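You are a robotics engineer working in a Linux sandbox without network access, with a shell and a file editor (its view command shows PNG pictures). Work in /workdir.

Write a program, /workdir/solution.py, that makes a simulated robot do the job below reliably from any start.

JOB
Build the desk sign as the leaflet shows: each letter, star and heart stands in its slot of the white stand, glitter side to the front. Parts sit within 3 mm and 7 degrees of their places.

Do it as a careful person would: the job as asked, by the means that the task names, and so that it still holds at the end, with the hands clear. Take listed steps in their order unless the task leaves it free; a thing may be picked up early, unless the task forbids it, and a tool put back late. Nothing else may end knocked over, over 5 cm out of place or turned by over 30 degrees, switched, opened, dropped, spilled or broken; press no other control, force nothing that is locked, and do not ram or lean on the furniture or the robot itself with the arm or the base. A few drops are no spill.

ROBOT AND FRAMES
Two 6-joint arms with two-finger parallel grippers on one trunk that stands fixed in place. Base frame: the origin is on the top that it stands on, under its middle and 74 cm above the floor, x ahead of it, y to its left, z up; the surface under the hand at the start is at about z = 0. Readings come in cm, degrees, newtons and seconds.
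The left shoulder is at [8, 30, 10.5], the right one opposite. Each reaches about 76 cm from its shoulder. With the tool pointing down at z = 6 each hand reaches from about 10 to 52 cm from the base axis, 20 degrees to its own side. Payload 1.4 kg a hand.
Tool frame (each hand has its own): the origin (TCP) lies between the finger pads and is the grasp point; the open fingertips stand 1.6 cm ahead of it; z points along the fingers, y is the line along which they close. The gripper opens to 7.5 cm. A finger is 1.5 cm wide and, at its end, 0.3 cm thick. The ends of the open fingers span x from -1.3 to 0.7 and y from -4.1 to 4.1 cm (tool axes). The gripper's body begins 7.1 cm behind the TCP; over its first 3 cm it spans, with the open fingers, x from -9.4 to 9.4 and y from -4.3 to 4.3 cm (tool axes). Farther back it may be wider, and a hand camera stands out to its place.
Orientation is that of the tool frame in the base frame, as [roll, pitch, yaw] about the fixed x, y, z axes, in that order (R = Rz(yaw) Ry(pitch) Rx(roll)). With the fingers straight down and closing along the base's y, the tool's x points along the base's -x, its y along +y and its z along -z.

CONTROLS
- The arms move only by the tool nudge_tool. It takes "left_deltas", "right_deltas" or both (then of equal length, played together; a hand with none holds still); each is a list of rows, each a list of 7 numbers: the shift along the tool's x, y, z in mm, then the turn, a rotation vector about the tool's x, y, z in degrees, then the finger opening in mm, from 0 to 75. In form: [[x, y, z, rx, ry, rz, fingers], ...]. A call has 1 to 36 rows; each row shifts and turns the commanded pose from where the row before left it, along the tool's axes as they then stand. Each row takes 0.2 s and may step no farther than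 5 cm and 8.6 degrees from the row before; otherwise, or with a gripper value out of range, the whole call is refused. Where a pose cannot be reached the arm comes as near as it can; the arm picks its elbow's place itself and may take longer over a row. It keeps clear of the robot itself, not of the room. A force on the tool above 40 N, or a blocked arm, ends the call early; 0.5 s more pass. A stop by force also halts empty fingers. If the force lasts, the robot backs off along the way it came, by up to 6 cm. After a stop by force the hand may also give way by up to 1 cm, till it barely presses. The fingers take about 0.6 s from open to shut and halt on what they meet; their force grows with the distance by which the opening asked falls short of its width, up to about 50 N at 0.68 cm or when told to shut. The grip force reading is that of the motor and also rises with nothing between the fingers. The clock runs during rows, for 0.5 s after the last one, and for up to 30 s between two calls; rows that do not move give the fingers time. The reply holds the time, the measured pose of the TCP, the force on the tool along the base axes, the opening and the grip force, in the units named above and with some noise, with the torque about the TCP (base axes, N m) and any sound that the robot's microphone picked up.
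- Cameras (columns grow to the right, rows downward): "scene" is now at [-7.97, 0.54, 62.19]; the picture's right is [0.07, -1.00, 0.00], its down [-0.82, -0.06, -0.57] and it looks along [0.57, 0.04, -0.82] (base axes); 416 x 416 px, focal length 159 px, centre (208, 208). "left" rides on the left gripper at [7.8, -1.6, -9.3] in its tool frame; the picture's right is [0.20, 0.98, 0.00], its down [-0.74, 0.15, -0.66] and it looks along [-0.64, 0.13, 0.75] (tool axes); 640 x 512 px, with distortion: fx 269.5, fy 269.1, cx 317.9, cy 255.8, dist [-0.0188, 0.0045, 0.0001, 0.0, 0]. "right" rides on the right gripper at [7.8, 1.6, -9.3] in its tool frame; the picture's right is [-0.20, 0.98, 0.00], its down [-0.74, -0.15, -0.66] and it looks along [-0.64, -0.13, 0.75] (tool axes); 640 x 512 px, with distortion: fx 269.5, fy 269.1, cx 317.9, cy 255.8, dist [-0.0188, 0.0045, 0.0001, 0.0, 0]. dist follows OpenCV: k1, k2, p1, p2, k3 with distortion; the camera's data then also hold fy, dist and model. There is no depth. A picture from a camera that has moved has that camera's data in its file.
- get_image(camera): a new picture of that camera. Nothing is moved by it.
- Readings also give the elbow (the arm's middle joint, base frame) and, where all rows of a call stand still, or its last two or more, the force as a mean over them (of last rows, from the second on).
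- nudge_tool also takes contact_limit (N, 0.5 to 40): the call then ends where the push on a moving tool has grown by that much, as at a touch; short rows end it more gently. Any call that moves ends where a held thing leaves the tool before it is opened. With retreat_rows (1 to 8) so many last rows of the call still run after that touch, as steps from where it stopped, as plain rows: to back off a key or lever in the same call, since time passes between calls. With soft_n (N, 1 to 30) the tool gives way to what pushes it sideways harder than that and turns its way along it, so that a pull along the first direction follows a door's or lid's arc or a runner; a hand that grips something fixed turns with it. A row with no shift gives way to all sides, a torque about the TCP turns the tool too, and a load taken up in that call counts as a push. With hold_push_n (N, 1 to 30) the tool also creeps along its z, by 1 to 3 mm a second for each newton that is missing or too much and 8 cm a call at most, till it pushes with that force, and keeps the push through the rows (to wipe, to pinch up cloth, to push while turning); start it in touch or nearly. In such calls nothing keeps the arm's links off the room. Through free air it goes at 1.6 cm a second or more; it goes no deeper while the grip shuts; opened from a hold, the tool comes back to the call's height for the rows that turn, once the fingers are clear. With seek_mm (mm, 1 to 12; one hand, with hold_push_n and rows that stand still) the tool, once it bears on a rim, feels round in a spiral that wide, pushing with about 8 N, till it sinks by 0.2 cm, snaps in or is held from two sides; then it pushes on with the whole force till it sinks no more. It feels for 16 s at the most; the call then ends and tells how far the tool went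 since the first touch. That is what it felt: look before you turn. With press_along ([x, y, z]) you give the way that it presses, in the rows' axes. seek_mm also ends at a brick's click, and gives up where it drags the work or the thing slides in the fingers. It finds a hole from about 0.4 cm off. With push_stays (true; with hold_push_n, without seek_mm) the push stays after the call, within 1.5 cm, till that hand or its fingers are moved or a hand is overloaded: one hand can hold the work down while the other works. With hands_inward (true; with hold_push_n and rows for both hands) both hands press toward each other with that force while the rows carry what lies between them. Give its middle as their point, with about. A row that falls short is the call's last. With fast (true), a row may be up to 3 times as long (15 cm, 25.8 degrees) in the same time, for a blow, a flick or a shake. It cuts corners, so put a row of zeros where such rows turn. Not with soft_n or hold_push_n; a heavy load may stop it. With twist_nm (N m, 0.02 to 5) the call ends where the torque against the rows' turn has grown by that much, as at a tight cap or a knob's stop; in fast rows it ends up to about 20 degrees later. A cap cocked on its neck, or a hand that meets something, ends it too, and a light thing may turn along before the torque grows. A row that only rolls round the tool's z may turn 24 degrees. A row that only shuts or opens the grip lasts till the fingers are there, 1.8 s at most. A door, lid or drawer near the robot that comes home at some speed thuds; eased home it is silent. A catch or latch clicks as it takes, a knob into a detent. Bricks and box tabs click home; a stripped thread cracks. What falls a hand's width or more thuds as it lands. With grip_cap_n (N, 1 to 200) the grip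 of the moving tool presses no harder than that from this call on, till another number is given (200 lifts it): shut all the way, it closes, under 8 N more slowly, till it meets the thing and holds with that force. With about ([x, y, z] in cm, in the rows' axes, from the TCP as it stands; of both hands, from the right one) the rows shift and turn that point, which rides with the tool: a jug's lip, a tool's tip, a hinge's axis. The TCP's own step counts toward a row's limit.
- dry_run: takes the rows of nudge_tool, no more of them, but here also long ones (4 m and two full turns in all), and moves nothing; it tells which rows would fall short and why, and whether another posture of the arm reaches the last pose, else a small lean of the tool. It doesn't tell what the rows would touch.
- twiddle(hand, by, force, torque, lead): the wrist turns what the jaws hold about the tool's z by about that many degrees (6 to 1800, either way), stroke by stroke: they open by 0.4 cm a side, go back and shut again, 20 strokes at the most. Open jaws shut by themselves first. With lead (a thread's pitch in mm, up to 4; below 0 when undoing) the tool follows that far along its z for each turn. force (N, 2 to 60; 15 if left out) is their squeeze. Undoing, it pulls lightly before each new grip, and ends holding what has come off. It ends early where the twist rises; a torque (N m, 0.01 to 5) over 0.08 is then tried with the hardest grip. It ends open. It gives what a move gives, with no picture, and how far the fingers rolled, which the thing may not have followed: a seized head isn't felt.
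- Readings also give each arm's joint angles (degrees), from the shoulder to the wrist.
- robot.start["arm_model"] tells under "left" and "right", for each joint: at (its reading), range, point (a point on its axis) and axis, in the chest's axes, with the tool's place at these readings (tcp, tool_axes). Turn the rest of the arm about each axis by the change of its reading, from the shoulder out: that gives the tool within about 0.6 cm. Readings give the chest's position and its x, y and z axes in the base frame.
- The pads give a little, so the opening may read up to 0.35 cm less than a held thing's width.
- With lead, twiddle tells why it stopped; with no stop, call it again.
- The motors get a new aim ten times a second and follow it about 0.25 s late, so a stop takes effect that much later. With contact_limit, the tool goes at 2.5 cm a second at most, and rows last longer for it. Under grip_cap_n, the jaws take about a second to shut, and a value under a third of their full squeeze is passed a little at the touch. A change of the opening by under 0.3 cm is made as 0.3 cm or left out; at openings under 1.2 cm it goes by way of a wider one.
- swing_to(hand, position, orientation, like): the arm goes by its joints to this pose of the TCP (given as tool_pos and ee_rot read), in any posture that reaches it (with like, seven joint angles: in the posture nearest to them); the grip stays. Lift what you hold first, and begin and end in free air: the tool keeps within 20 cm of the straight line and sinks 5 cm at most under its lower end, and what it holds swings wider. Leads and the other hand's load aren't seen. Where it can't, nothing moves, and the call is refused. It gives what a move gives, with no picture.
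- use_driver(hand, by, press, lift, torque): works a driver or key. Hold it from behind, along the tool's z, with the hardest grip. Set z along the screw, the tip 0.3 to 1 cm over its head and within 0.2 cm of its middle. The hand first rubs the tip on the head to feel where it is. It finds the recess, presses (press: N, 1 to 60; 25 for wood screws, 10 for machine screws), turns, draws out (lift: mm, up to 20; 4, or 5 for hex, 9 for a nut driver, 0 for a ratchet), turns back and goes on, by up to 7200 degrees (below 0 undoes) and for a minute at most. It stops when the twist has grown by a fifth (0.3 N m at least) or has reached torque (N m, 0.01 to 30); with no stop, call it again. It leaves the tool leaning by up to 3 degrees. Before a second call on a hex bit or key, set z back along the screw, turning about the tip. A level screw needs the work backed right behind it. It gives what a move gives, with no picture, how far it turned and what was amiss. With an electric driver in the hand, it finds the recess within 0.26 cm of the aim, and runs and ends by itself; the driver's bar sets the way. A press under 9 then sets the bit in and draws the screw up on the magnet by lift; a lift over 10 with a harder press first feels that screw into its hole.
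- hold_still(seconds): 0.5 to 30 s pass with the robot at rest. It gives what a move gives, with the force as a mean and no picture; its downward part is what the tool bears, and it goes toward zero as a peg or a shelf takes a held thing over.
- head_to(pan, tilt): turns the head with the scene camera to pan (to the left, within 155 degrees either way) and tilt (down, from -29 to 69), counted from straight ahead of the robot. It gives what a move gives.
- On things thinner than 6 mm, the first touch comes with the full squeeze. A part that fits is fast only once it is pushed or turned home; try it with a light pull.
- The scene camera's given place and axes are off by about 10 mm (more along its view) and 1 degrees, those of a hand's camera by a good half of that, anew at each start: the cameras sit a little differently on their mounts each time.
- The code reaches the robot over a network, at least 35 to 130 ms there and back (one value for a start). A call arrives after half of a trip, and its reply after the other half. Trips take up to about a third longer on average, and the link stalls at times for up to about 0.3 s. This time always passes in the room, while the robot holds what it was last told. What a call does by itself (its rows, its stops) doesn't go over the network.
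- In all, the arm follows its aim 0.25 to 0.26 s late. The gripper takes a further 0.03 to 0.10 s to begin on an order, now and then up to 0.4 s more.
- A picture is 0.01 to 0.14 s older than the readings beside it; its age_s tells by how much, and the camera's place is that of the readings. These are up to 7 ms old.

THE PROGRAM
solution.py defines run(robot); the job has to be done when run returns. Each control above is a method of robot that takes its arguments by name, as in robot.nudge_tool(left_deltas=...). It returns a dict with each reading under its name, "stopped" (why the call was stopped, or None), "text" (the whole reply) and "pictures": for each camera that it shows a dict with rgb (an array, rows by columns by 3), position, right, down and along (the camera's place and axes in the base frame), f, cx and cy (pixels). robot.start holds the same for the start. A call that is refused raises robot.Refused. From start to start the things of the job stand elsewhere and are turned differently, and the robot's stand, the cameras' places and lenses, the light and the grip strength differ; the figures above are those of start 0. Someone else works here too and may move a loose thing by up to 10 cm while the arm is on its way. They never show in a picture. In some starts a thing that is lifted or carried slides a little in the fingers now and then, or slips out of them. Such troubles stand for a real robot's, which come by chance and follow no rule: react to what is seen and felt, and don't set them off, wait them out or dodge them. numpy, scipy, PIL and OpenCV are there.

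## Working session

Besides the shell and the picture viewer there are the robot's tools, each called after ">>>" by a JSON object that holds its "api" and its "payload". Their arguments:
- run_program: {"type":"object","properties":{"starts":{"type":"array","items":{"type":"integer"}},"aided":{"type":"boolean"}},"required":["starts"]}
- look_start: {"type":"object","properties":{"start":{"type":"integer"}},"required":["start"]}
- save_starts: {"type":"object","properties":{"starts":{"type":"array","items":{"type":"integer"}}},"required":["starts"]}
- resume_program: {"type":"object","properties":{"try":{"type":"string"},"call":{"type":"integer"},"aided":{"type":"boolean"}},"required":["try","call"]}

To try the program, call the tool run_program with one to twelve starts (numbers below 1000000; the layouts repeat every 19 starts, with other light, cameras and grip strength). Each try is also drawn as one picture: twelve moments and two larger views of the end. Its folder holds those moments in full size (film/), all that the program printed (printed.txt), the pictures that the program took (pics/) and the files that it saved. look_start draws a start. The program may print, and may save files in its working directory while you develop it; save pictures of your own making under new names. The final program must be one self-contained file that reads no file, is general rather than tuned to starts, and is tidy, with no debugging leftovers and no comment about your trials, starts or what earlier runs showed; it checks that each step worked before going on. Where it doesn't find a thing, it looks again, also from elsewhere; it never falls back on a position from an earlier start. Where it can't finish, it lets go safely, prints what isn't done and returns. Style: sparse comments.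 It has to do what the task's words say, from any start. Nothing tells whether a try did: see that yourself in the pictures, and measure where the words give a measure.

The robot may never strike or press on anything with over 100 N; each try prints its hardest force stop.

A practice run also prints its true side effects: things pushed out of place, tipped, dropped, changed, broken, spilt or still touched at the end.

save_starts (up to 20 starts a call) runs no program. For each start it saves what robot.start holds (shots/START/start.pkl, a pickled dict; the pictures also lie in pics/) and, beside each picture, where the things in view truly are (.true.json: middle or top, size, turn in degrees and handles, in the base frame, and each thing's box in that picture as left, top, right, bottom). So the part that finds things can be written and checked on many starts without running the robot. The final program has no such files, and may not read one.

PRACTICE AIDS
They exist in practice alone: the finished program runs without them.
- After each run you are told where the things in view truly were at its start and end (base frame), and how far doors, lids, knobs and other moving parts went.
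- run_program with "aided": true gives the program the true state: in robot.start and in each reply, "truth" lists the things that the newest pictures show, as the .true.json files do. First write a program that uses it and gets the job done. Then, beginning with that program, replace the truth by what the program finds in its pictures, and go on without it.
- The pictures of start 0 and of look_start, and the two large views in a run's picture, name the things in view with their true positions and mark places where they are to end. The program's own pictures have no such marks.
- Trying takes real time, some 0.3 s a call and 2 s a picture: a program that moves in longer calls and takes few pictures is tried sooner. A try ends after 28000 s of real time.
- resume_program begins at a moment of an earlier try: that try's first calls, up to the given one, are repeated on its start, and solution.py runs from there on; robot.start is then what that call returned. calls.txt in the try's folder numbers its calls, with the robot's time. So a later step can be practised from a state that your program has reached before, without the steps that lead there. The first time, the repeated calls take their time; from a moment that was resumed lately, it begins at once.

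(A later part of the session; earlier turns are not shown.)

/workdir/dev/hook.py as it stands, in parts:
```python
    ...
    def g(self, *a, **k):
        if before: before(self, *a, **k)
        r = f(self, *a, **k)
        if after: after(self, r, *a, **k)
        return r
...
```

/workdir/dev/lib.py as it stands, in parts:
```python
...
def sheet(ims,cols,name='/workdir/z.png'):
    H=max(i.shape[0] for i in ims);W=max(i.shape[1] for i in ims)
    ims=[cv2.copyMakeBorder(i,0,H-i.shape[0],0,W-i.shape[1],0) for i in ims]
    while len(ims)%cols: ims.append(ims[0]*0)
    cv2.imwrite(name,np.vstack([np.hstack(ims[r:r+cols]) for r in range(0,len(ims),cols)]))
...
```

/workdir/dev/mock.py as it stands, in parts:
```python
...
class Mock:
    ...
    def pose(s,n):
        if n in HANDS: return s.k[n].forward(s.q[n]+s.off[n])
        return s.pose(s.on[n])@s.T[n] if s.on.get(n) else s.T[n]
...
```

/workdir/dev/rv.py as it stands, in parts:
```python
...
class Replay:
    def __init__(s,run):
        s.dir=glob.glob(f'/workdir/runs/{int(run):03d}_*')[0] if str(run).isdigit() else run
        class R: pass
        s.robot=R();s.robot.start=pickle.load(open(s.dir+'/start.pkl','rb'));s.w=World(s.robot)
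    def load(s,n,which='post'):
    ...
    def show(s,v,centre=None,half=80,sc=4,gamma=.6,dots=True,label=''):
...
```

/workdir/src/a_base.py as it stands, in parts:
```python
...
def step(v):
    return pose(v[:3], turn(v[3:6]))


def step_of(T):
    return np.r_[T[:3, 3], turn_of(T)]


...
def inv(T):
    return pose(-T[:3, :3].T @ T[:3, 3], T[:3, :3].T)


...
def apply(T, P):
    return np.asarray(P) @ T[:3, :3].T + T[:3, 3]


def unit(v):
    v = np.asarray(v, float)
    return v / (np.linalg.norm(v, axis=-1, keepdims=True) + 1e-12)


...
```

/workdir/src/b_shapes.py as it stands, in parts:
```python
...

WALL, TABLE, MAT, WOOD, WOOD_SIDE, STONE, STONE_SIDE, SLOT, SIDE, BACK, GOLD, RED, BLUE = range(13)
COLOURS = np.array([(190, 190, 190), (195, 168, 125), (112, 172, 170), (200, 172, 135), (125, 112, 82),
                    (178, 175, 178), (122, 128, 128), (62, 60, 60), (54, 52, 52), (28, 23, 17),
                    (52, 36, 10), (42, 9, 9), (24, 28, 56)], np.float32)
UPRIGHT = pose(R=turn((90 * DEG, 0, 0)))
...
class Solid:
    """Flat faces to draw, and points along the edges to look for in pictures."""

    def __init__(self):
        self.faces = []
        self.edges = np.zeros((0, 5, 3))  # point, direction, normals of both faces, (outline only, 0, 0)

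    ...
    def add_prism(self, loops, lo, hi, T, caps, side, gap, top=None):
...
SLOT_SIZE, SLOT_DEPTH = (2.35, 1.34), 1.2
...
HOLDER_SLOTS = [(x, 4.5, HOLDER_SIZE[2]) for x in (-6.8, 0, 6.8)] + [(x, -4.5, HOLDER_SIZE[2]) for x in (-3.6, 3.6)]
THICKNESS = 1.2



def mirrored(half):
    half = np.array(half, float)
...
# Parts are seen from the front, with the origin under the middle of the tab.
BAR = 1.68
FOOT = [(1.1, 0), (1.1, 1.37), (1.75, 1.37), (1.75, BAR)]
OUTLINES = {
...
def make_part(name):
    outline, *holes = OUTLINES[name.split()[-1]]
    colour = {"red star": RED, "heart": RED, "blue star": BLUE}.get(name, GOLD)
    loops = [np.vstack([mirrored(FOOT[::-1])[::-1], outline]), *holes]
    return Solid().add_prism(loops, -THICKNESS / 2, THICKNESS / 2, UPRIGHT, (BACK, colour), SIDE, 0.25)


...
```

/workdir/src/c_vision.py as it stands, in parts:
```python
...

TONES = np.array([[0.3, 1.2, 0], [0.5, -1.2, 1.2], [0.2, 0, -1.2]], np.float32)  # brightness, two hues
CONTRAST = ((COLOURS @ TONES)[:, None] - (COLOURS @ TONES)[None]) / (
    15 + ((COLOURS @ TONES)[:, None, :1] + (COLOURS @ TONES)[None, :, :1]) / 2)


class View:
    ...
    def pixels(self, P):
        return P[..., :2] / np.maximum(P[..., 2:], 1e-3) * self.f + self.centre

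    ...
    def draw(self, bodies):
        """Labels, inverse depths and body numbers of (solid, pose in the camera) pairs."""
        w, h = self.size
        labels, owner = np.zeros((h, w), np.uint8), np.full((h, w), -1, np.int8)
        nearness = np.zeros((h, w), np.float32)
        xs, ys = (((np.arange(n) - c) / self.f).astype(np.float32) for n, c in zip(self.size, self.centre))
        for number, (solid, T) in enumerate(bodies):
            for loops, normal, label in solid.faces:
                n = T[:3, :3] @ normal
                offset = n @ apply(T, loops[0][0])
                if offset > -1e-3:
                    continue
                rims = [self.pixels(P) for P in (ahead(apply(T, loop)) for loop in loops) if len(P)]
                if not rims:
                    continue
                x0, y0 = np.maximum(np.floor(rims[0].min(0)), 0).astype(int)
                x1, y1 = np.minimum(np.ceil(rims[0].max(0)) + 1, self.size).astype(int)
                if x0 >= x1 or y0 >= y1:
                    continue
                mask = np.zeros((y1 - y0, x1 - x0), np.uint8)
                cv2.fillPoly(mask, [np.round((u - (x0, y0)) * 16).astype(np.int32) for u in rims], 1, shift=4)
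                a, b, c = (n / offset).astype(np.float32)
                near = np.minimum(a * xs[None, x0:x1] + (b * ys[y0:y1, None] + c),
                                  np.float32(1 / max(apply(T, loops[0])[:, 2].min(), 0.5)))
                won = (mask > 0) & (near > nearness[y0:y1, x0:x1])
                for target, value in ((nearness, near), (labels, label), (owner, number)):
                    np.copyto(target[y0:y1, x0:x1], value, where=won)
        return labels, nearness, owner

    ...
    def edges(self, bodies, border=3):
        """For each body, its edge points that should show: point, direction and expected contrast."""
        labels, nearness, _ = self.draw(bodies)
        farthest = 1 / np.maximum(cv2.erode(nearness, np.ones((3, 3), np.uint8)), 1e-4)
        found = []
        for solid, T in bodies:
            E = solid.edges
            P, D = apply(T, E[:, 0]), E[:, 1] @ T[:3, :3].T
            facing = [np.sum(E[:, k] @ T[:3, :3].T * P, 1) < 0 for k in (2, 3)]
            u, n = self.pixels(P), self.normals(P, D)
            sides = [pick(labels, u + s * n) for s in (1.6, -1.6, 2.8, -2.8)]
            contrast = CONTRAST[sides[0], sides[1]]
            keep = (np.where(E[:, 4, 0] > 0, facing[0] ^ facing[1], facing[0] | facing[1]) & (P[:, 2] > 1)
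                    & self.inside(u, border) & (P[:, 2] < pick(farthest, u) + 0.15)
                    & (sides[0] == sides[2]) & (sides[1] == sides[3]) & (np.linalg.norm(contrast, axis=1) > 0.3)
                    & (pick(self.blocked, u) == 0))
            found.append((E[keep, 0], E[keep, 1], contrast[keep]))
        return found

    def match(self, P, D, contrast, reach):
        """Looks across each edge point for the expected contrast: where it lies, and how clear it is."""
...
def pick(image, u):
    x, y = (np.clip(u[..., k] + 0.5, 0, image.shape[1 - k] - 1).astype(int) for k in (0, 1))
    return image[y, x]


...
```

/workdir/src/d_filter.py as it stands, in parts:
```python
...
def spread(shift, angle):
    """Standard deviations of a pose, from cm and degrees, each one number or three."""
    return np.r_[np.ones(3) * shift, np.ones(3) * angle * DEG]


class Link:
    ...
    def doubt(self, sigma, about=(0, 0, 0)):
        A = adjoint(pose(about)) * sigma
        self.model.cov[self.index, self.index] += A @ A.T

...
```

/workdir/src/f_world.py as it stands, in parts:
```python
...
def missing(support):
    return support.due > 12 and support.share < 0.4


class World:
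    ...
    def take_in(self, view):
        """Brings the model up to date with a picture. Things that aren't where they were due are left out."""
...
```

>>> {"api": "resume_program", "payload": {"try": "011_start8", "call": 26}}

```text
start 8: the program ran to its end; ended at 106 s after 16 calls; force stops 0; side effects: sign v is still touched; picture: runs/013_start8/film.png
truly, at the start (base frame, cm): sign stand middle [27.0, -0.8, 3.9], turned -90.0 degrees; standing star middle [24.0, -26.7, 4.1], turned -90.0 degrees; standing v letter middle [33.0, -30.3, 4.0], turned -90.0 degrees; standing o letter middle [24.0, -33.9, 4.2], turned -90.0 degrees; standing t letter middle [24.0, 25.1, 4.0], turned 90.0 degrees; standing e letter middle [33.0, 35.5, 4.0], turned -90.0 degrees; standing star middle [33.0, 28.7, 4.1], turned -90.0 degrees; standing u letter middle [33.0, 21.9, 4.1], turned 90.0 degrees; standing s letter middle [33.0, -23.5, 4.1], turned 90.0 degrees; standing a letter middle [24.0, 32.3, 4.1], turned -90.0 degrees; standing heart middle [33.0, -37.1, 3.9], turned -90.0 degrees; letter holder middle [28.5, 28.7, 1.7], turned -90.0 degrees; letter holder middle [28.5, -30.3, 1.7], turned -90.0 degrees; work board middle [34.0, -0.8, 0.4], turned -90.0 degrees; sign leaflet middle [62.9, -2.1, 13.3], turned -90.0 degrees
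truly, at the end (base frame, cm): sign stand middle [27.0, -0.8, 3.9], turned -90.0 degrees; standing star middle [24.0, -26.7, 4.1], turned -90.0 degrees; standing v letter middle [32.3, 2.8, 19.5], turned -110.0 degrees; standing o letter middle [24.0, -33.9, 4.2], turned -90.0 degrees; standing t letter middle [24.0, 25.1, 4.0], turned 90.0 degrees; standing e letter middle [33.0, 35.5, 4.0], turned -90.0 degrees; standing star middle [33.0, 28.7, 4.1], turned -90.0 degrees; standing u letter middle [33.0, 21.9, 4.1], turned 90.0 degrees; standing s letter middle [33.0, -23.5, 4.1], turned 90.0 degrees; standing a letter middle [24.0, 32.3, 4.1], turned -90.0 degrees; standing heart middle [33.0, -37.1, 4.0], turned -90.0 degrees; work board middle [34.0, -0.8, 0.4], turned -90.0 degrees; letter holder middle [28.5, 28.7, 1.7], turned -90.0 degrees; sign leaflet middle [62.9, -2.1, 13.3], turned -90.0 degrees; letter holder middle [28.5, -30.3, 1.7], turned -90.0 degrees
0.35688312433176017
[2]   v000 right sta:69/0.99 hol:63/0.95 boa:24/1.00 V:27/0.72 | grip d [-0.75  0.07  0.03  0.2 ] sd [0.5  0.33 0.74]
[2] (0, -1, 0) 22
[5]   v001 left sta:44/0.70 V:48/0.67 | grip d [ 0.26  0.02  0.03 -0.72] sd [0.36 0.29 0.21]
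[5] [ 0.61 -8.73  1.65]
[5] (-0.7, -0.7, -0.2) 32
[7]   v002 left sta:102/0.78 hol:31/0.64 boa:17/1.00 V:42/0.49 | grip d [-0.08  0.04 -0.03 -0.09] sd [0.35 0.28 0.2 ]
[7] [-6.11 -6.88 -0.62]
[7] (-1, 0, -0.1) 2
[9]   v003 left sta:172/0.90 hol:72/0.98 boa:23/1.00 !V:34/0.33 | grip d [ 0.04  0.   -0.   -0.02] sd [0.34 0.28 0.2 ]
[9] [-10.54  -0.56   4.12]
[9] (-0.3, -0.6, -0.7) 4
[12]   v004 left V:42/0.52 | grip d [ 0.01 -0.    0.    0.01] sd [0.34 0.28 0.2 ]
[12] [-4.48 -6.44 -7.05]
[12] (0, 1, 0) 0
[12] (0.7, -0.7, 0) 2
no free path for the left hand
[14]   v005 left sta:65/0.87 hol:29/0.76 V:44/0.40 | grip d [ 0.12  0.04 -0.03  0.01] sd [0.33 0.27 0.19]
[14] [ 10.37 -11.94  -2.1 ]
{'stopped': None, 'text': 'every row is in reach', 'every row is in reach': ''}
clock: 105.4
left_tool_pos: [28.87, 6.6, 11.79]
left_ee_rot: [-99.0, 29.9, -93.4]
left_wrist_force: [0.5, 3.0, 0.3]
left_ft_torque: [-0.01, 0.02, -0.03]
left_width: 7.49
left_finger_force: 0.1
left_jo [ 3.93 -0.8   5.22  0.01  0.88 -0.17] 1.13
[16] real time 67
```

```bash
cd /workdir/dev && cat > f4.py <<'EOF'
from rv import *
r=Replay(13);ims=[]
for n in (1,2,3,4,5):
    v=r.load(n);c=apply(r.w.parts['V'].pose(),(0,0,1.8))
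    ims+=[r.show(v,c,half=70,sc=3,dots=1)]
v=r.load(0);ims+=[r.show(v,apply(r.w.parts['V'].pose(),(0,0,1.8)),half=52,sc=4)]
sheet(ims,3)
EOF
python f4.py
```

```text
(no output)
```

View /workdir/z.png

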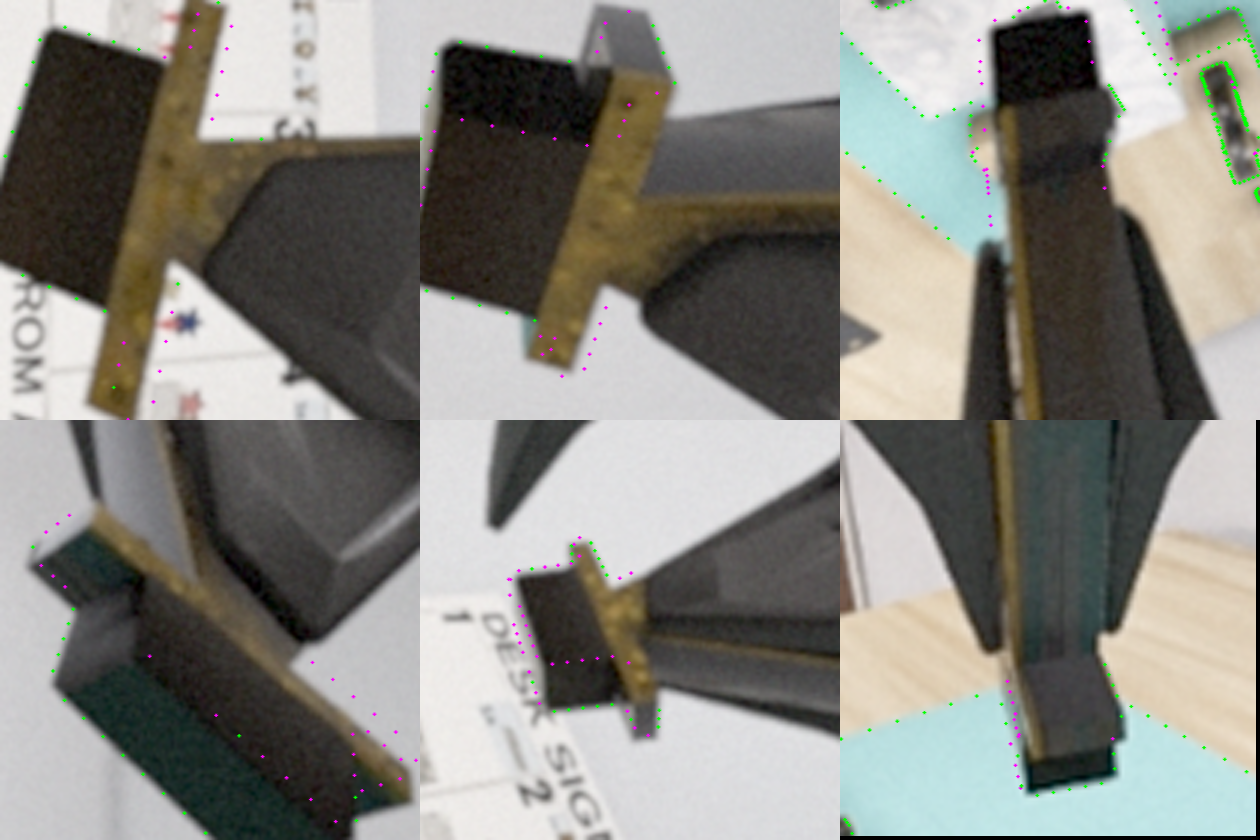

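```bash
cd /workdir/dev && cat > f5.py <<'EOF'
from rv import *
r=Replay(13);ims=[];O={}
for n,half,sc in ((1,80,4),(2,80,4),(3,53,6),(4,80,4)):
    v=r.load(n);c=v.pixels(apply(inv(v.T)@r.w.parts['V'].pose(),(0,0,1.0)));x0,y0=(c-half).astype(int);O[n]=(x0,y0,sc)
    im=(255*(v.rgb/255)**.5).astype(np.uint8)[y0:y0+2*half,x0:x0+2*half];im=cv2.resize(im,None,fx=sc,fy=sc,interpolation=cv2.INTER_CUBIC)[...,::-1].copy()
    for k in range(0,640,100):
        for j in range(0,640,100): cv2.drawMarker(im,(k,j),(0,0,255),cv2.MARKER_CROSS,5,1)
    ims.append(im)
print(O);sheet(ims,2)
EOF
python f5.py
```

```text
{1: (np.int64(168), np.int64(54), 4), 2: (np.int64(92), np.int64(78), 4), 3: (np.int64(333), np.int64(67), 6), 4: (np.int64(57), np.int64(21), 4)}
```

View /workdir/z.png

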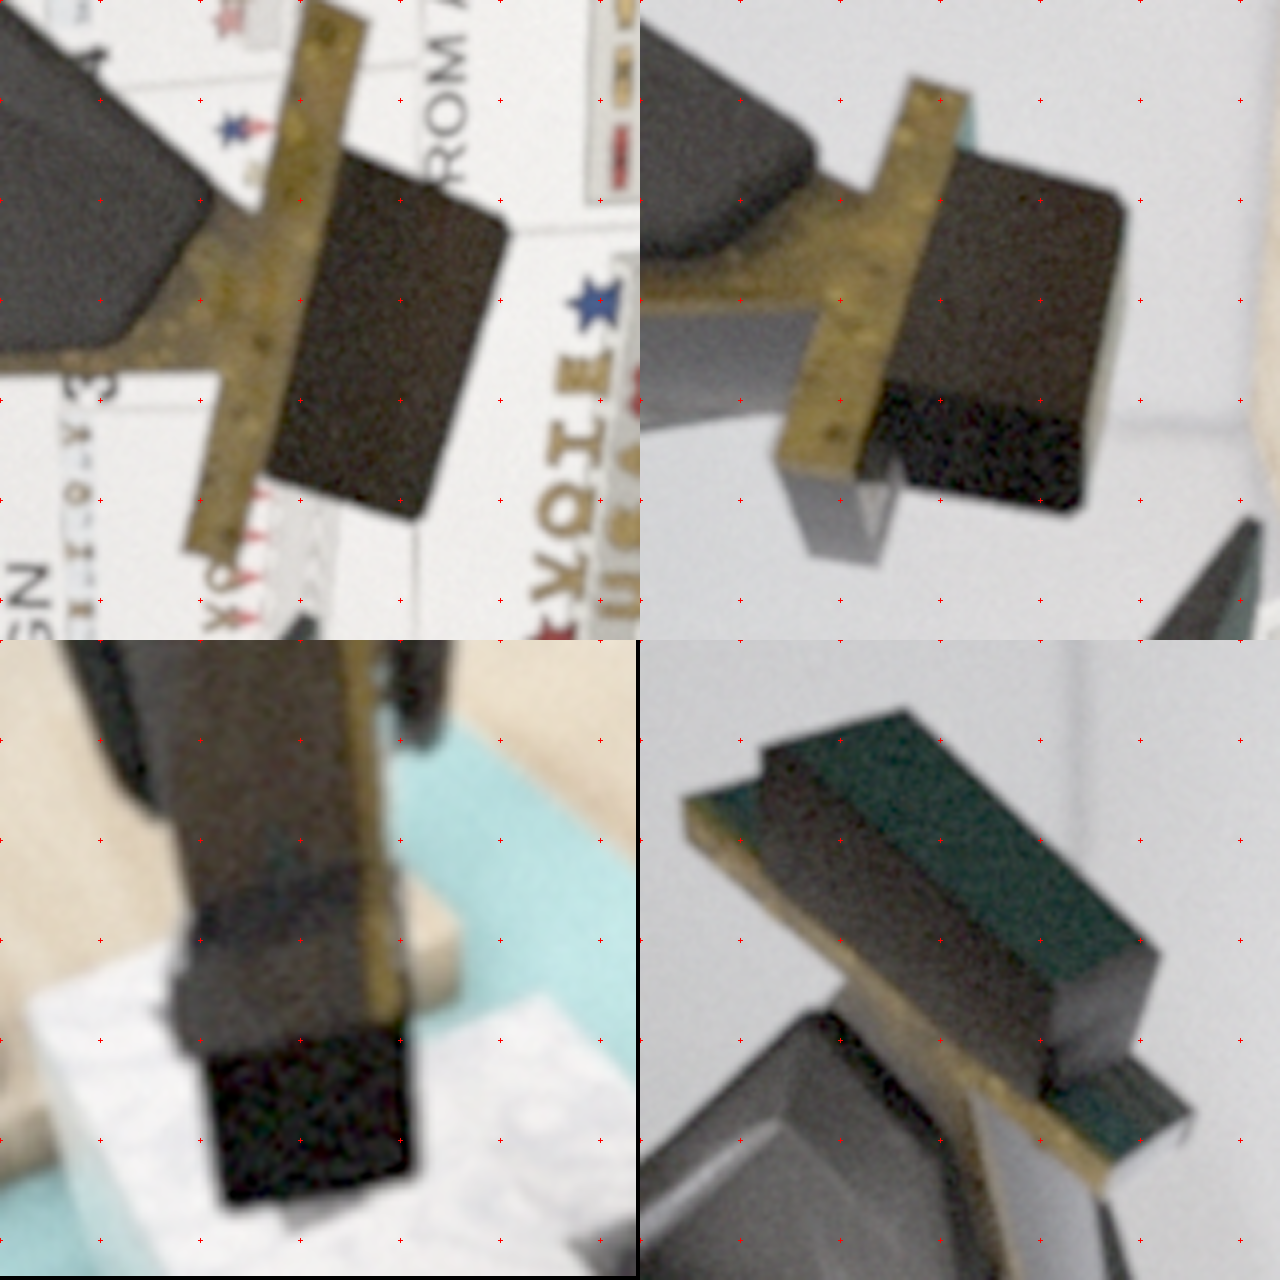

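```bash
cd /workdir/dev && cat > f6.py <<'EOF'
from rv import *
from scipy.optimize import least_squares
r=Replay(13)
O={1:(168,54,4,0,0),2:(92,78,4,640,0),3:(333,67,6,0,640),4:(57,21,4,640,640)}
# (kind, end, face, level)
pts={1:[((370,22),'b',1,-1,0),((184,550),'b',-1,-1,1),((232,565),'b',-1,-1,0),((343,147),'t',1,-1,1),((514,224),'t',1,-1,0),((264,473),'t',-1,-1,1),((421,523),'t',-1,-1,0),((260,215),'v',1,-1,0),((220,372),'v',-1,-1,0)],
2:[((912,75),'b',1,-1,1),((971,93),'b',1,-1,0),((776,460),'b',-1,-1,1),((855,478),'b',-1,-1,0),((812,555),'b',-1,1,1),((878,566),'b',-1,1,0),((957,150),'t',1,-1,1),((1130,194),'t',1,-1,0),((885,380),'t',-1,-1,1),((1080,517),'t',-1,1,0),((869,193),'v',1,-1,0),((818,310),'v',-1,-1,0)],
4:[((683,799),'b',1,-1,0),((685,838),'b',1,-1,1),((1193,1110),'b',-1,1,0),((762,748),'t',1,-1,0),((907,708),'t',1,1,0),((1162,953),'t',-1,1,0),((1057,988),'t',-1,-1,0),((1130,1058),'t',-1,1,1),((1112,1163),'b',-1,-1,0)]}
V={n:r.load(n) for n in pts};T0={}
for n in pts: v=r.load(n);T0[n]=inv(v.T)@r.w.parts['V'].pose()
def P(g,k,e,f,l):
    a,b0,b1,t,vf,tt=g
    return {'b':(1.8*e,f*t/2,(b0,b1)[l]),'t':(a*e,f*tt/2,(0,b0)[l]),'v':(vf*e,f*t/2,b1)}[k]
def res(x,show=0):
    R=[]
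    for i,n in enumerate(pts):
        T=T0[n]@step(x[6+6*i:12+6*i]);x0,y0,sc,ox,oy=O[n]
        for (u,*k) in pts[n]:
            d=V[n].pixels(apply(T,P(x[:6],*k)))-((np.array(u)-(ox,oy)+.5)/sc-.5+(x0,y0));R+=list(d)
        if show: print(n,x[6+6*i:12+6*i]*[10,10,10,57,57,57])
    return np.array(R)
s=least_squares(res,np.r_[1.1,1.3,1.7,1.2,.5,1.2,np.zeros(18)],loss='soft_l1');print(np.round(s.x[:6],3).tolist(),res(s.x,1).round(1))
EOF
python f6.py
```

```text
1 [ 0.03  1.18 -0.07 -0.51  0.54 -0.36]
2 [-0.28 -0.02  0.32 -0.09  0.27 -0.04]
4 [ 1.29  1.89  1.25  1.92 -0.56  0.26]
[1.085, 1.175, 1.583, 1.02, 0.525, 1.158] [ 0.7  0.2 -0.3 -0.3  1.9 -0.  -0.  -0.1 -0.4 -0.4 -0.4  0.3 -0.3  0.2 -0.6 -0.6  0.4  0.6 -0.  -0.1  0.5 -0.1  0.   0.7 -0.1 -0.3 -0.2  0.1  0.5  0.  -1.1 -0.4 -0.9  0.6 -1.  -0.2  0.2  0.5  0.4
  0.1  3.3 -1.2 -0.1 -0.   0.2  1.9 -0.4  1.   1.3 -2.3 -0.  -0.3 -0.2 -2.1 -0.1  2.1 -0.8 -2.4  0.2  0.7]
```

```bash
cd /workdir && python - <<'EOF'
import re
p='src/b_shapes.py';s=open(p).read()
s=s.replace('''WALL, TABLE, MAT, WOOD, WOOD_SIDE, STONE, STONE_SIDE, SLOT, SIDE, BACK, GOLD, RED, BLUE = range(13)
COLOURS = np.array([(190, 190, 190), (195, 168, 125), (112, 172, 170), (200, 172, 135), (125, 112, 82),
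                    (178, 175, 178), (122, 128, 128), (62, 60, 60), (54, 52, 52), (28, 23, 17),
                    (52, 36, 10), (42, 9, 9), (24, 28, 56)], np.float32)''',
'''# The parts are dark but glossy: seen at a slant their faces show SHEEN, nearly edge-on GLARE.
WALL, TABLE, MAT, WOOD, WOOD_SIDE, STONE, STONE_SIDE, GLARE, SHEEN, SLOT, SIDE, BACK, GOLD, RED, BLUE = range(15)
COLOURS = np.array([(190, 190, 190), (195, 168, 125), (112, 172, 170), (200, 172, 135), (125, 112, 82),
                    (178, 175, 178), (122, 128, 128), (165, 160, 150), (85, 85, 80), (62, 60, 60), (54, 52, 52),
                    (28, 23, 17), (52, 36, 10), (42, 9, 9), (24, 28, 56)], np.float32)''')
s=s.replace('BAR = 1.68\nFOOT = [(1.1, 0), (1.1, 1.37), (1.75, 1.37), (1.75, BAR)]','BAR = 1.6\nFOOT = [(1.1, 0), (1.1, SLOT_DEPTH), (1.8, SLOT_DEPTH), (1.8, BAR)]')
s=s.replace('THICKNESS = 1.2\n\n\n\n','THICKNESS = 1.2\n\n\n')
open(p,'w').write(s)
p='src/c_vision.py';s=open(p).read()
s=s.replace('''CONTRAST = ((COLOURS @ TONES)[:, None] - (COLOURS @ TONES)[None]) / (
    15 + ((COLOURS @ TONES)[:, None, :1] + (COLOURS @ TONES)[None, :, :1]) / 2)
''','''

def contrasts():
    """The step in tones across an edge between two labels; zero where it can't be relied on."""
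    tones = COLOURS @ TONES
    tones[SLOT:] = tones[SIDE]
    table = (tones[:, None] - tones[None]) / (15 + (tones[:, None, :1] + tones[None, :, :1]) / 2)
    table[GLARE, :SLOT] = table[:SLOT, GLARE] = table[SHEEN] = table[:, SHEEN] = 0
    return table


CONTRAST = contrasts()
''')
s=s.replace('''                if offset > -1e-3:
                    continue
''','''                if offset > -1e-3:
                    continue
                if label > SLOT:
                    slant = -offset / np.linalg.norm(apply(T, loops[0][0]))
                    label = GLARE if slant < 0.19 else SHEEN if slant < 0.3 else label
''')
s=s.replace('''            contrast = CONTRAST[sides[0], sides[1]]
''','''            contrast, wider = CONTRAST[sides[0], sides[1]], CONTRAST[sides[2], sides[3]]
            size = np.linalg.norm(contrast, axis=1)
''')
s=s.replace('''& (sides[0] == sides[2]) & (sides[1] == sides[3]) & (np.linalg.norm(contrast, axis=1) > 0.3)
                    & (pick(self.blocked, u) == 0))''','''& (size > 0.3) & (np.linalg.norm(wider - contrast, axis=1) < 0.4 * size) & (pick(self.blocked, u) == 0))''')
open(p,'w').write(s)
EOF
cd dev; cat > re.py <<'EOF'
EOF
rm re.py; cat > retake.py <<'EOF'
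from rv import *
r=Replay(sys.argv[1]);name=sys.argv[2];ims=[]
for n in map(int,sys.argv[3:]):
    v=r.load(n,'pre');w=r.w;p=w.parts[name];T0=p.T
    if p.parent in [h.tool for h in w.hands]: p.doubt(spread((.08,.04,.08),(.7,1,.7)),(0,0,3.5))
    t=time.time();w.take_in(v)
    print(n,'%.1fs'%(time.time()-t),' '.join('%s%s:%d/%.2f'%('!' if missing(s) else '',t.name[:3],s.due,s.share) for t,s in v.supports.items() if s.due>5),step_of(inv(T0)@p.T)*[10,10,10,57,57,57])
    ims.append(r.show(v,apply(p.pose(),(0,0,2)),half=70,sc=3,label=str(n)))
sheet(ims,3)
EOF
python retake.py 11 V 7 8 9 10 13 19 25 26 27; cp ../z.png ../z2.png; python retake.py 11 T 28 29 30 31 32
```

```text
7 0.3s sta:46/0.67 hol:24/1.00 hol:56/0.84 boa:26/1.00 red:63/0.86 V:69/0.64 O:69/0.68 E:32/0.97 blu:36/1.00 U:58/1.00 S:95/0.66 hea:40/0.93 [-0.22  0.05 -0.02  0.03  0.11  0.07]
8 0.5s sta:42/1.00 hol:23/0.98 hol:34/0.90 boa:16/1.00 red:58/0.76 V:43/0.76 O:57/0.65 blu:36/0.78 U:69/0.82 S:78/0.45 hea:51/0.81 !E:39/0.33 [-0.08  0.08 -0.01  0.02  0.05  0.04]
9 0.1s sta:35/1.00 hol:33/0.91 boa:21/1.00 red:57/0.77 V:11/0.64 O:58/0.64 hea:54/0.79 [-0.55 -0.84 -0.16 -0.28  0.04 -0.15]
10 0.4s sta:38/0.98 hol:47/0.81 boa:25/0.96 red:55/0.79 V:26/0.79 O:83/0.66 hea:45/0.94 [-0.04  0.82  0.01  0.8   0.02  0.06]
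13 0.2s sta:79/0.95 hol:34/0.91 boa:24/1.00 V:19/0.66 T:54/0.95 A:40/0.73 [-0.32  0.21 -0.02  0.06  0.19  0.03]
19 0.2s sta:81/0.94 hol:39/1.00 boa:23/1.00 V:25/0.69 T:62/0.84 E:6/0.67 A:8/0.75 [-0.33  0.33 -0.19  0.31 -0.2  -0.36]
25 0.2s sta:79/0.94 hol:36/0.91 boa:23/1.00 V:20/0.71 T:70/0.80 E:7/0.71 A:12/0.70 [-0.15  0.13  0.04 -0.02 -0.65 -0.21]
26 0.3s sta:81/0.93 hol:36/0.94 boa:23/1.00 V:30/0.77 T:58/0.79 E:7/0.57 A:12/1.00 [ 0.91  0.36 -0.36  0.35 -0.89 -0.46]
27 0.3s sta:83/0.94 hol:66/0.89 boa:24/1.00 V:64/0.74 T:66/0.76 E:69/0.93 blu:29/0.83 U:11/0.63 A:25/0.88 [-0.47  0.28 -0.62  0.58  0.13  0.62]
28 0.6s hol:54/0.96 boa:12/1.00 T:55/0.62 E:41/0.90 blu:39/0.85 U:72/0.49 A:53/0.56 [ 0.18  0.02 -0.03 -0.01  0.01  0.02]
29 0.1s hol:56/0.81 boa:11/1.00 T:60/0.58 E:48/0.88 blu:42/0.79 U:75/0.48 A:66/0.44 [ 0.1   0.01 -0.02 -0.01  0.03  0.02]
30 0.3s hol:53/0.64 boa:8/1.00 T:65/0.71 E:41/0.71 blu:60/0.62 U:70/0.46 A:51/0.55 [ 0.06 -0.01 -0.   -0.02  0.02 -0.1 ]
31 0.1s hol:52/0.81 boa:8/1.00 T:15/0.94 E:39/0.74 blu:60/0.75 U:76/0.51 [ 2.09  0.    0.84 -0.03 -0.12 -0.05]
32 0.4s hol:56/0.92 boa:9/1.00 T:13/0.81 E:51/0.86 blu:41/0.78 U:79/0.56 [ 0.68 -0.75  0.23 -0.52 -0.25  0.21]
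```

View /workdir/z2.png

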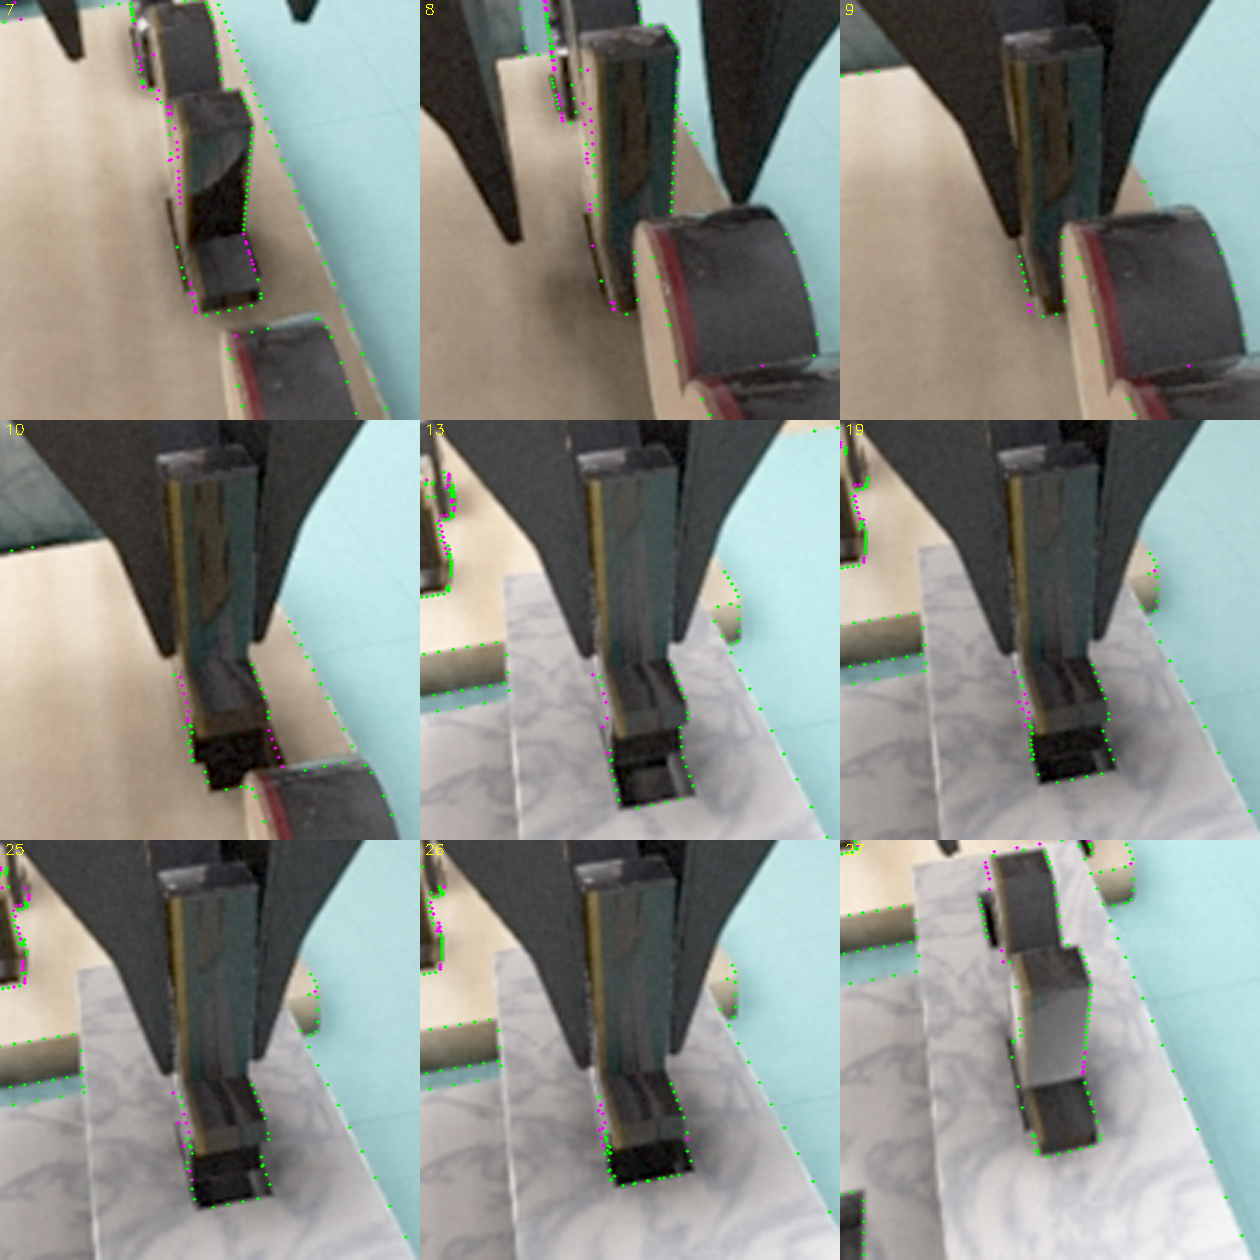

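```bash
cd /workdir && python - <<'EOF'
p='src/c_vision.py';s=open(p).read()
s=s.replace('''            facing = [np.sum(E[:, k] @ T[:3, :3].T * P, 1) < 0 for k in (2, 3)]
''','''            less, more = np.sort([-np.sum(E[:, k] @ T[:3, :3].T * unit(P), 1) for k in (2, 3)], 0)
            shows = (more > SHEEN_SLANT) & (less < GLARE_SLANT) if solid.glossy else (more > 0) & (less * E[:, 4, 0] <= 0)
''')
s=s.replace('''keep = (np.where(E[:, 4, 0] > 0, facing[0] ^ facing[1], facing[0] | facing[1]) & (P[:, 2] > 1)
                    & self.inside''','''keep = (shows & (P[:, 2] > 1) & self.inside''')
s=s.replace("if label > SLOT:","if solid.glossy:").replace("slant < 0.19","slant < GLARE_SLANT").replace("slant < 0.3 ","slant < SHEEN_SLANT ")
s=s.replace("# brightness, two hues\n","# brightness, two hues\nGLARE_SLANT, SHEEN_SLANT = 0.19, 0.3\n")
open(p,'w').write(s)
p='src/b_shapes.py';s=open(p).read()
s=s.replace('''    def __init__(self):
        self.faces = []
''','''    def __init__(self, glossy=False):
        self.faces, self.glossy = [], glossy
''').replace("return Solid().add_prism(loops, -THICK","return Solid(glossy=True).add_prism(loops, -THICK")
open(p,'w').write(s)
EOF
cd dev; python retake.py 11 V 7 8 9 10 13 19 25 26 27; python retake.py 11 T 28 29 30 31 32; cat > retake2.py <<'EOF'
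from rv import *
r=Replay(sys.argv[1]);ims=[]
for n in map(int,sys.argv[2:]):
    v=r.load(n,'pre');w=r.w;w.take_in(v)
    print(n,' '.join('%s%s:%d/%.2f'%('!' if missing(s) else '',t.name[:3],s.due,s.share) for t,s in v.supports.items() if s.due>5))
    ims.append(r.show(v,None,sc=2,label=str(n))[380:] if v.eye else r.show(v,None,sc=2.4))
sheet(ims,1)
EOF
python retake2.py 11 7 30
```

```text
7 0.3s sta:47/0.62 hol:25/1.00 hol:56/0.85 boa:26/1.00 red:58/0.83 V:59/0.71 O:67/0.64 E:19/0.95 blu:24/0.90 U:50/1.00 S:46/0.76 hea:37/0.90 [-0.2   0.06 -0.03  0.01  0.12  0.07]
8 0.5s sta:43/1.00 hol:22/1.00 hol:40/0.85 boa:16/1.00 red:56/0.79 V:36/0.81 O:57/0.63 blu:23/0.55 U:49/0.94 S:36/0.58 hea:43/0.81 !E:13/0.31 [-0.06  0.08 -0.01  0.02  0.04  0.04]
9 0.1s sta:35/1.00 hol:33/0.91 boa:21/1.00 red:56/0.77 V:9/0.78 O:57/0.63 hea:43/0.80 [-0.55 -0.84 -0.17 -0.28  0.04 -0.15]
10 0.4s sta:38/0.98 hol:47/0.81 boa:25/0.96 red:54/0.78 V:16/0.71 O:79/0.62 hea:43/0.80 [ 0.16  0.73  0.07  0.6  -0.11  0.01]
13 0.3s sta:79/0.95 hol:40/0.93 boa:24/1.00 V:14/0.84 T:51/0.97 A:26/0.76 [-0.25  0.24 -0.03  0.13  0.13 -0.03]
19 0.2s sta:79/0.95 hol:36/0.99 boa:24/0.96 V:15/0.80 T:50/0.95 A:8/0.50 [-0.31  0.17  0.19  0.13 -0.03 -0.16]
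25 0.2s sta:78/0.95 hol:36/0.93 boa:23/1.00 V:16/0.81 T:56/0.88 A:8/0.57 [-0.2   0.02  0.55 -0.05 -0.17 -0.13]
26 0.2s sta:77/0.95 hol:35/0.94 boa:23/1.00 V:20/0.76 T:46/0.91 [ 1.1   0.16 -0.23  0.02 -1.17 -0.2 ]
27 0.2s sta:80/0.95 hol:66/0.87 boa:24/1.00 V:53/0.81 T:54/0.84 E:50/1.00 blu:18/0.84 U:10/0.62 A:15/0.93 [-0.43  0.17 -0.43  0.43  0.13  0.6 ]
28 0.6s hol:55/0.92 boa:12/1.00 T:48/0.72 E:38/0.92 blu:38/0.84 U:70/0.48 A:49/0.58 [ 0.19  0.01 -0.04 -0.01  0.01  0.01]
29 0.1s hol:52/0.73 boa:11/1.00 T:50/0.71 E:39/0.90 blu:38/0.82 U:77/0.47 A:34/0.46 [ 0.1   0.   -0.02 -0.02  0.02 -0.01]
30 0.3s hol:55/0.63 boa:8/1.00 T:55/0.77 E:32/0.69 blu:54/0.63 U:71/0.44 A:29/0.56 [ 0.08 -0.   -0.01 -0.02  0.02 -0.06]
31 0.1s hol:52/0.86 boa:8/1.00 T:13/0.92 E:32/0.72 blu:55/0.62 U:75/0.56 [ 1.97 -0.09  0.94 -0.08 -0.08  0.03]
32 0.4s hol:64/0.92 boa:9/1.00 T:12/0.72 E:40/0.85 blu:54/0.61 U:81/0.52 [ 0.74 -0.71  0.23 -0.46 -0.29  0.27]
7 sta:47/0.62 hol:25/1.00 hol:56/0.85 boa:26/1.00 red:58/0.83 V:59/0.71 O:67/0.64 E:19/0.95 blu:24/0.90 U:50/1.00 S:46/0.76 hea:37/0.90
30 hol:55/0.63 boa:8/1.00 T:55/0.77 E:32/0.69 blu:54/0.63 U:71/0.44 A:29/0.56
```

View /workdir/z.png

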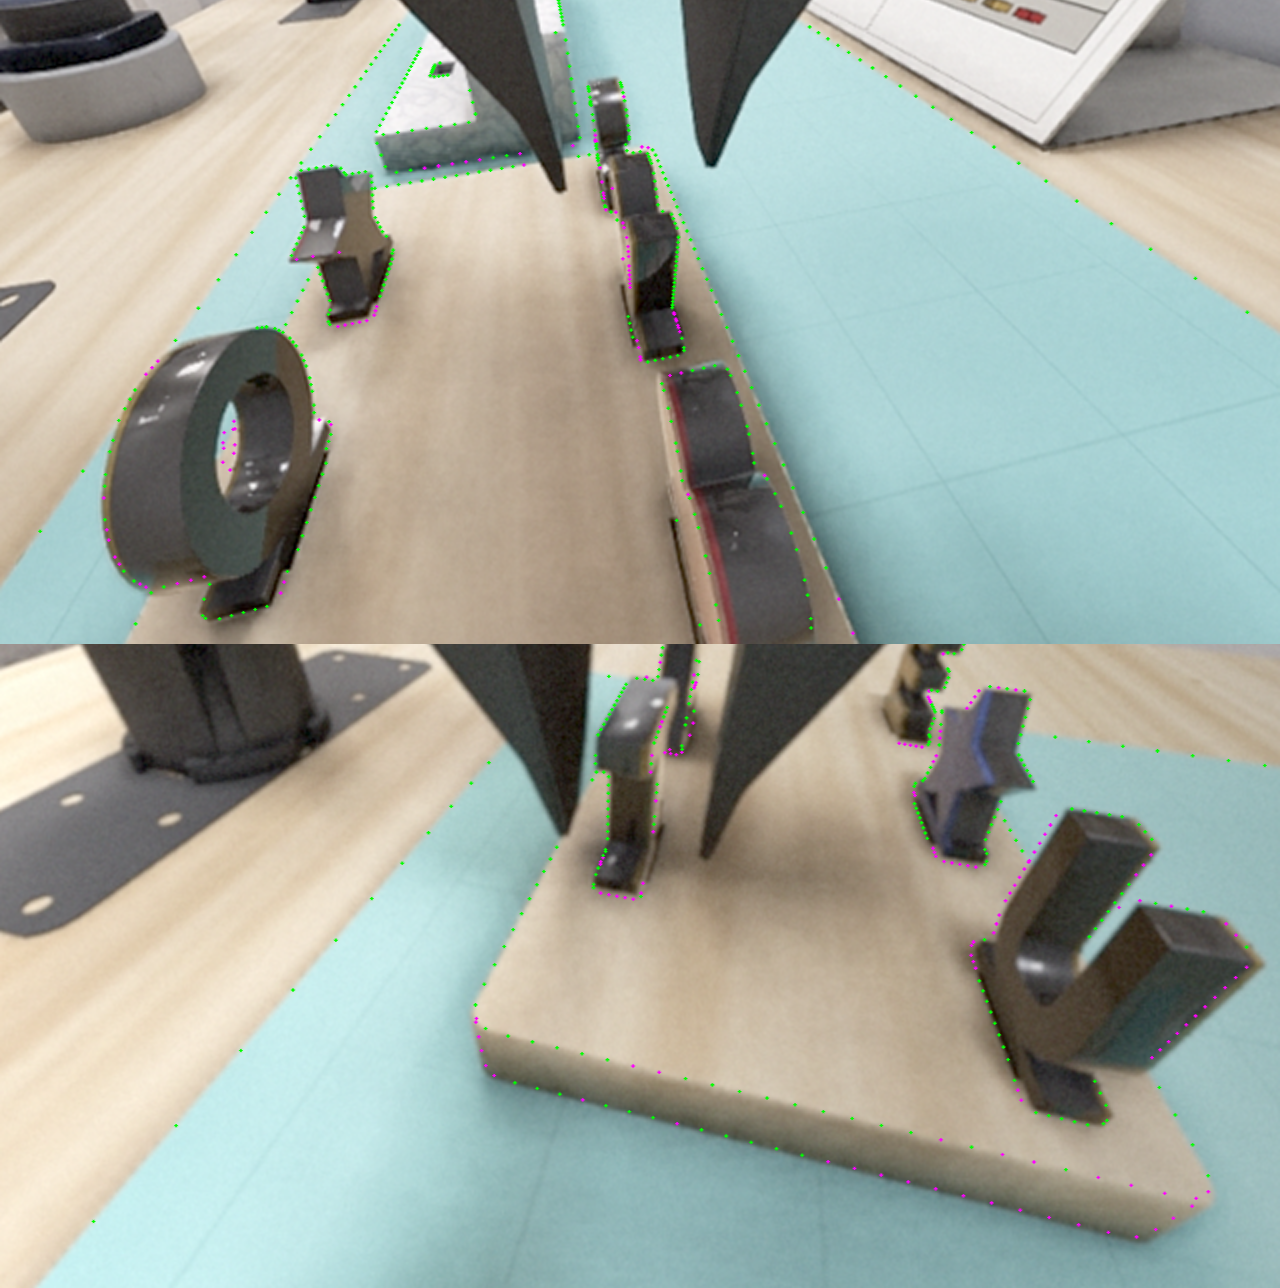

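```bash
cd /workdir/dev && cat > stat1.py <<'EOF'
from rv import *
S=collections.defaultdict(list)
for run in sys.argv[1:]:
  r=Replay(run);w=r.w
  for f in sorted(glob.glob(r.dir+'/v*.pkl'))[1:]:
    v=r.load(int(f[-7:-4]))
    if not v.eye: continue
    E=w.edges(v)
    for t in (w.stand,*w.holders,w.board):
        if t not in E or len(E[t][0])<40: continue
        T=inv(v.T)@t.pose();P,D,c=E[t]
        u,n,cl=v.match(apply(T,P),D@T[:3,:3].T,c,3);Q=apply(T,P);U=v.pixels(Q)
        for p,d,cc,uu,nn,k,q,U0 in zip(P,D,c,u,n,cl,Q,U):
            if q[2]>25: continue
            e=t.solid.edges[np.argmin(np.linalg.norm(t.solid.edges[:,0]-p,axis=1))];fa=[-(T[:3,:3]@e[j])@q>0 for j in(2,3)]
            out=e[2]+e[3]
            if np.allclose(e[2],e[3]): out=np.cross(d,e[2]);kind='slot'
            else: kind=('in' if all(fa) else 'sil')+(' vert' if abs(d[2])>.9 else ' z%.1f'%p[2])
            sg=np.sign((v.pixels(apply(T,p+.01*(out if kind[:2]!='in' else e[2]*(1-abs(e[2][2]))+e[3]*(1-abs(e[3][2])))))-U0)@nn)
            S[t.name,kind].append((sg*(uu-U0)@nn,k,q[2]))
for k in sorted(S):
    a=np.array(S[k]);g=a[:,1]>.1
    if g.sum()>20: print(k,len(a),'found %.2f'%g.mean(),'px out %.2f +- %.2f'%(np.median(a[g,0]),a[g,0].std()),'mm %.2f'%np.median(a[g,0]*a[g,2]/26.9),'hit %.2f'%(g&(abs(a[:,0])<1.2)).mean(),'clear %.2f'%a[g,1].mean())
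EOF
python stat1.py 11; python - <<'EOF'
import cv2,numpy as np
a=cv2.imread('/workdir/runs/011_start8/pics/026_right.png');import glob
f=sorted(glob.glob('/workdir/runs/011_start8/pics/*_right.png'));b=cv2.imread(f[6]);c=cv2.imread(f[12])
cv2.imwrite('/workdir/z.png',np.vstack([cv2.resize(x[::-1,::-1][200:],None,fx=2,fy=2,interpolation=cv2.INTER_CUBIC) for x in (b,c)]))
EOF
```

```text
('board', 'sil z0.0') 322 found 1.00 px out -0.07 +- 0.16 mm -0.05 hit 0.99 clear 0.90
('holder', 'in z1.7') 285 found 1.00 px out -0.10 +- 0.74 mm -0.06 hit 0.88 clear 0.58
('holder', 'sil vert') 39 found 0.92 px out 0.80 +- 0.79 mm 0.41 hit 0.74 clear 0.95
('holder', 'sil z0.0') 268 found 1.00 px out 0.08 +- 0.26 mm 0.05 hit 0.99 clear 1.00
('holder', 'sil z1.7') 534 found 0.97 px out 0.01 +- 0.50 mm 0.01 hit 0.94 clear 0.88
('holder', 'slot') 259 found 1.00 px out -0.01 +- 0.87 mm -0.01 hit 0.86 clear 0.97
('stand', 'in z2.2') 51 found 1.00 px out 0.14 +- 0.21 mm 0.10 hit 1.00 clear 0.44
('stand', 'in z6.2') 65 found 1.00 px out -0.10 +- 0.19 mm -0.08 hit 1.00 clear 0.44
('stand', 'sil vert') 36 found 1.00 px out 0.01 +- 0.17 mm 0.01 hit 1.00 clear 0.60
('stand', 'sil z0.0') 46 found 0.54 px out 2.61 +- 0.95 mm 2.07 hit 0.04 clear 0.62
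('stand', 'sil z2.2') 426 found 0.76 px out -0.14 +- 0.18 mm -0.11 hit 0.76 clear 0.62
('stand', 'sil z6.2') 448 found 1.00 px out -0.10 +- 0.28 mm -0.06 hit 0.99 clear 0.63
('stand', 'slot') 1470 found 0.98 px out 0.10 +- 0.30 mm 0.05 hit 0.97 clear 0.99
```

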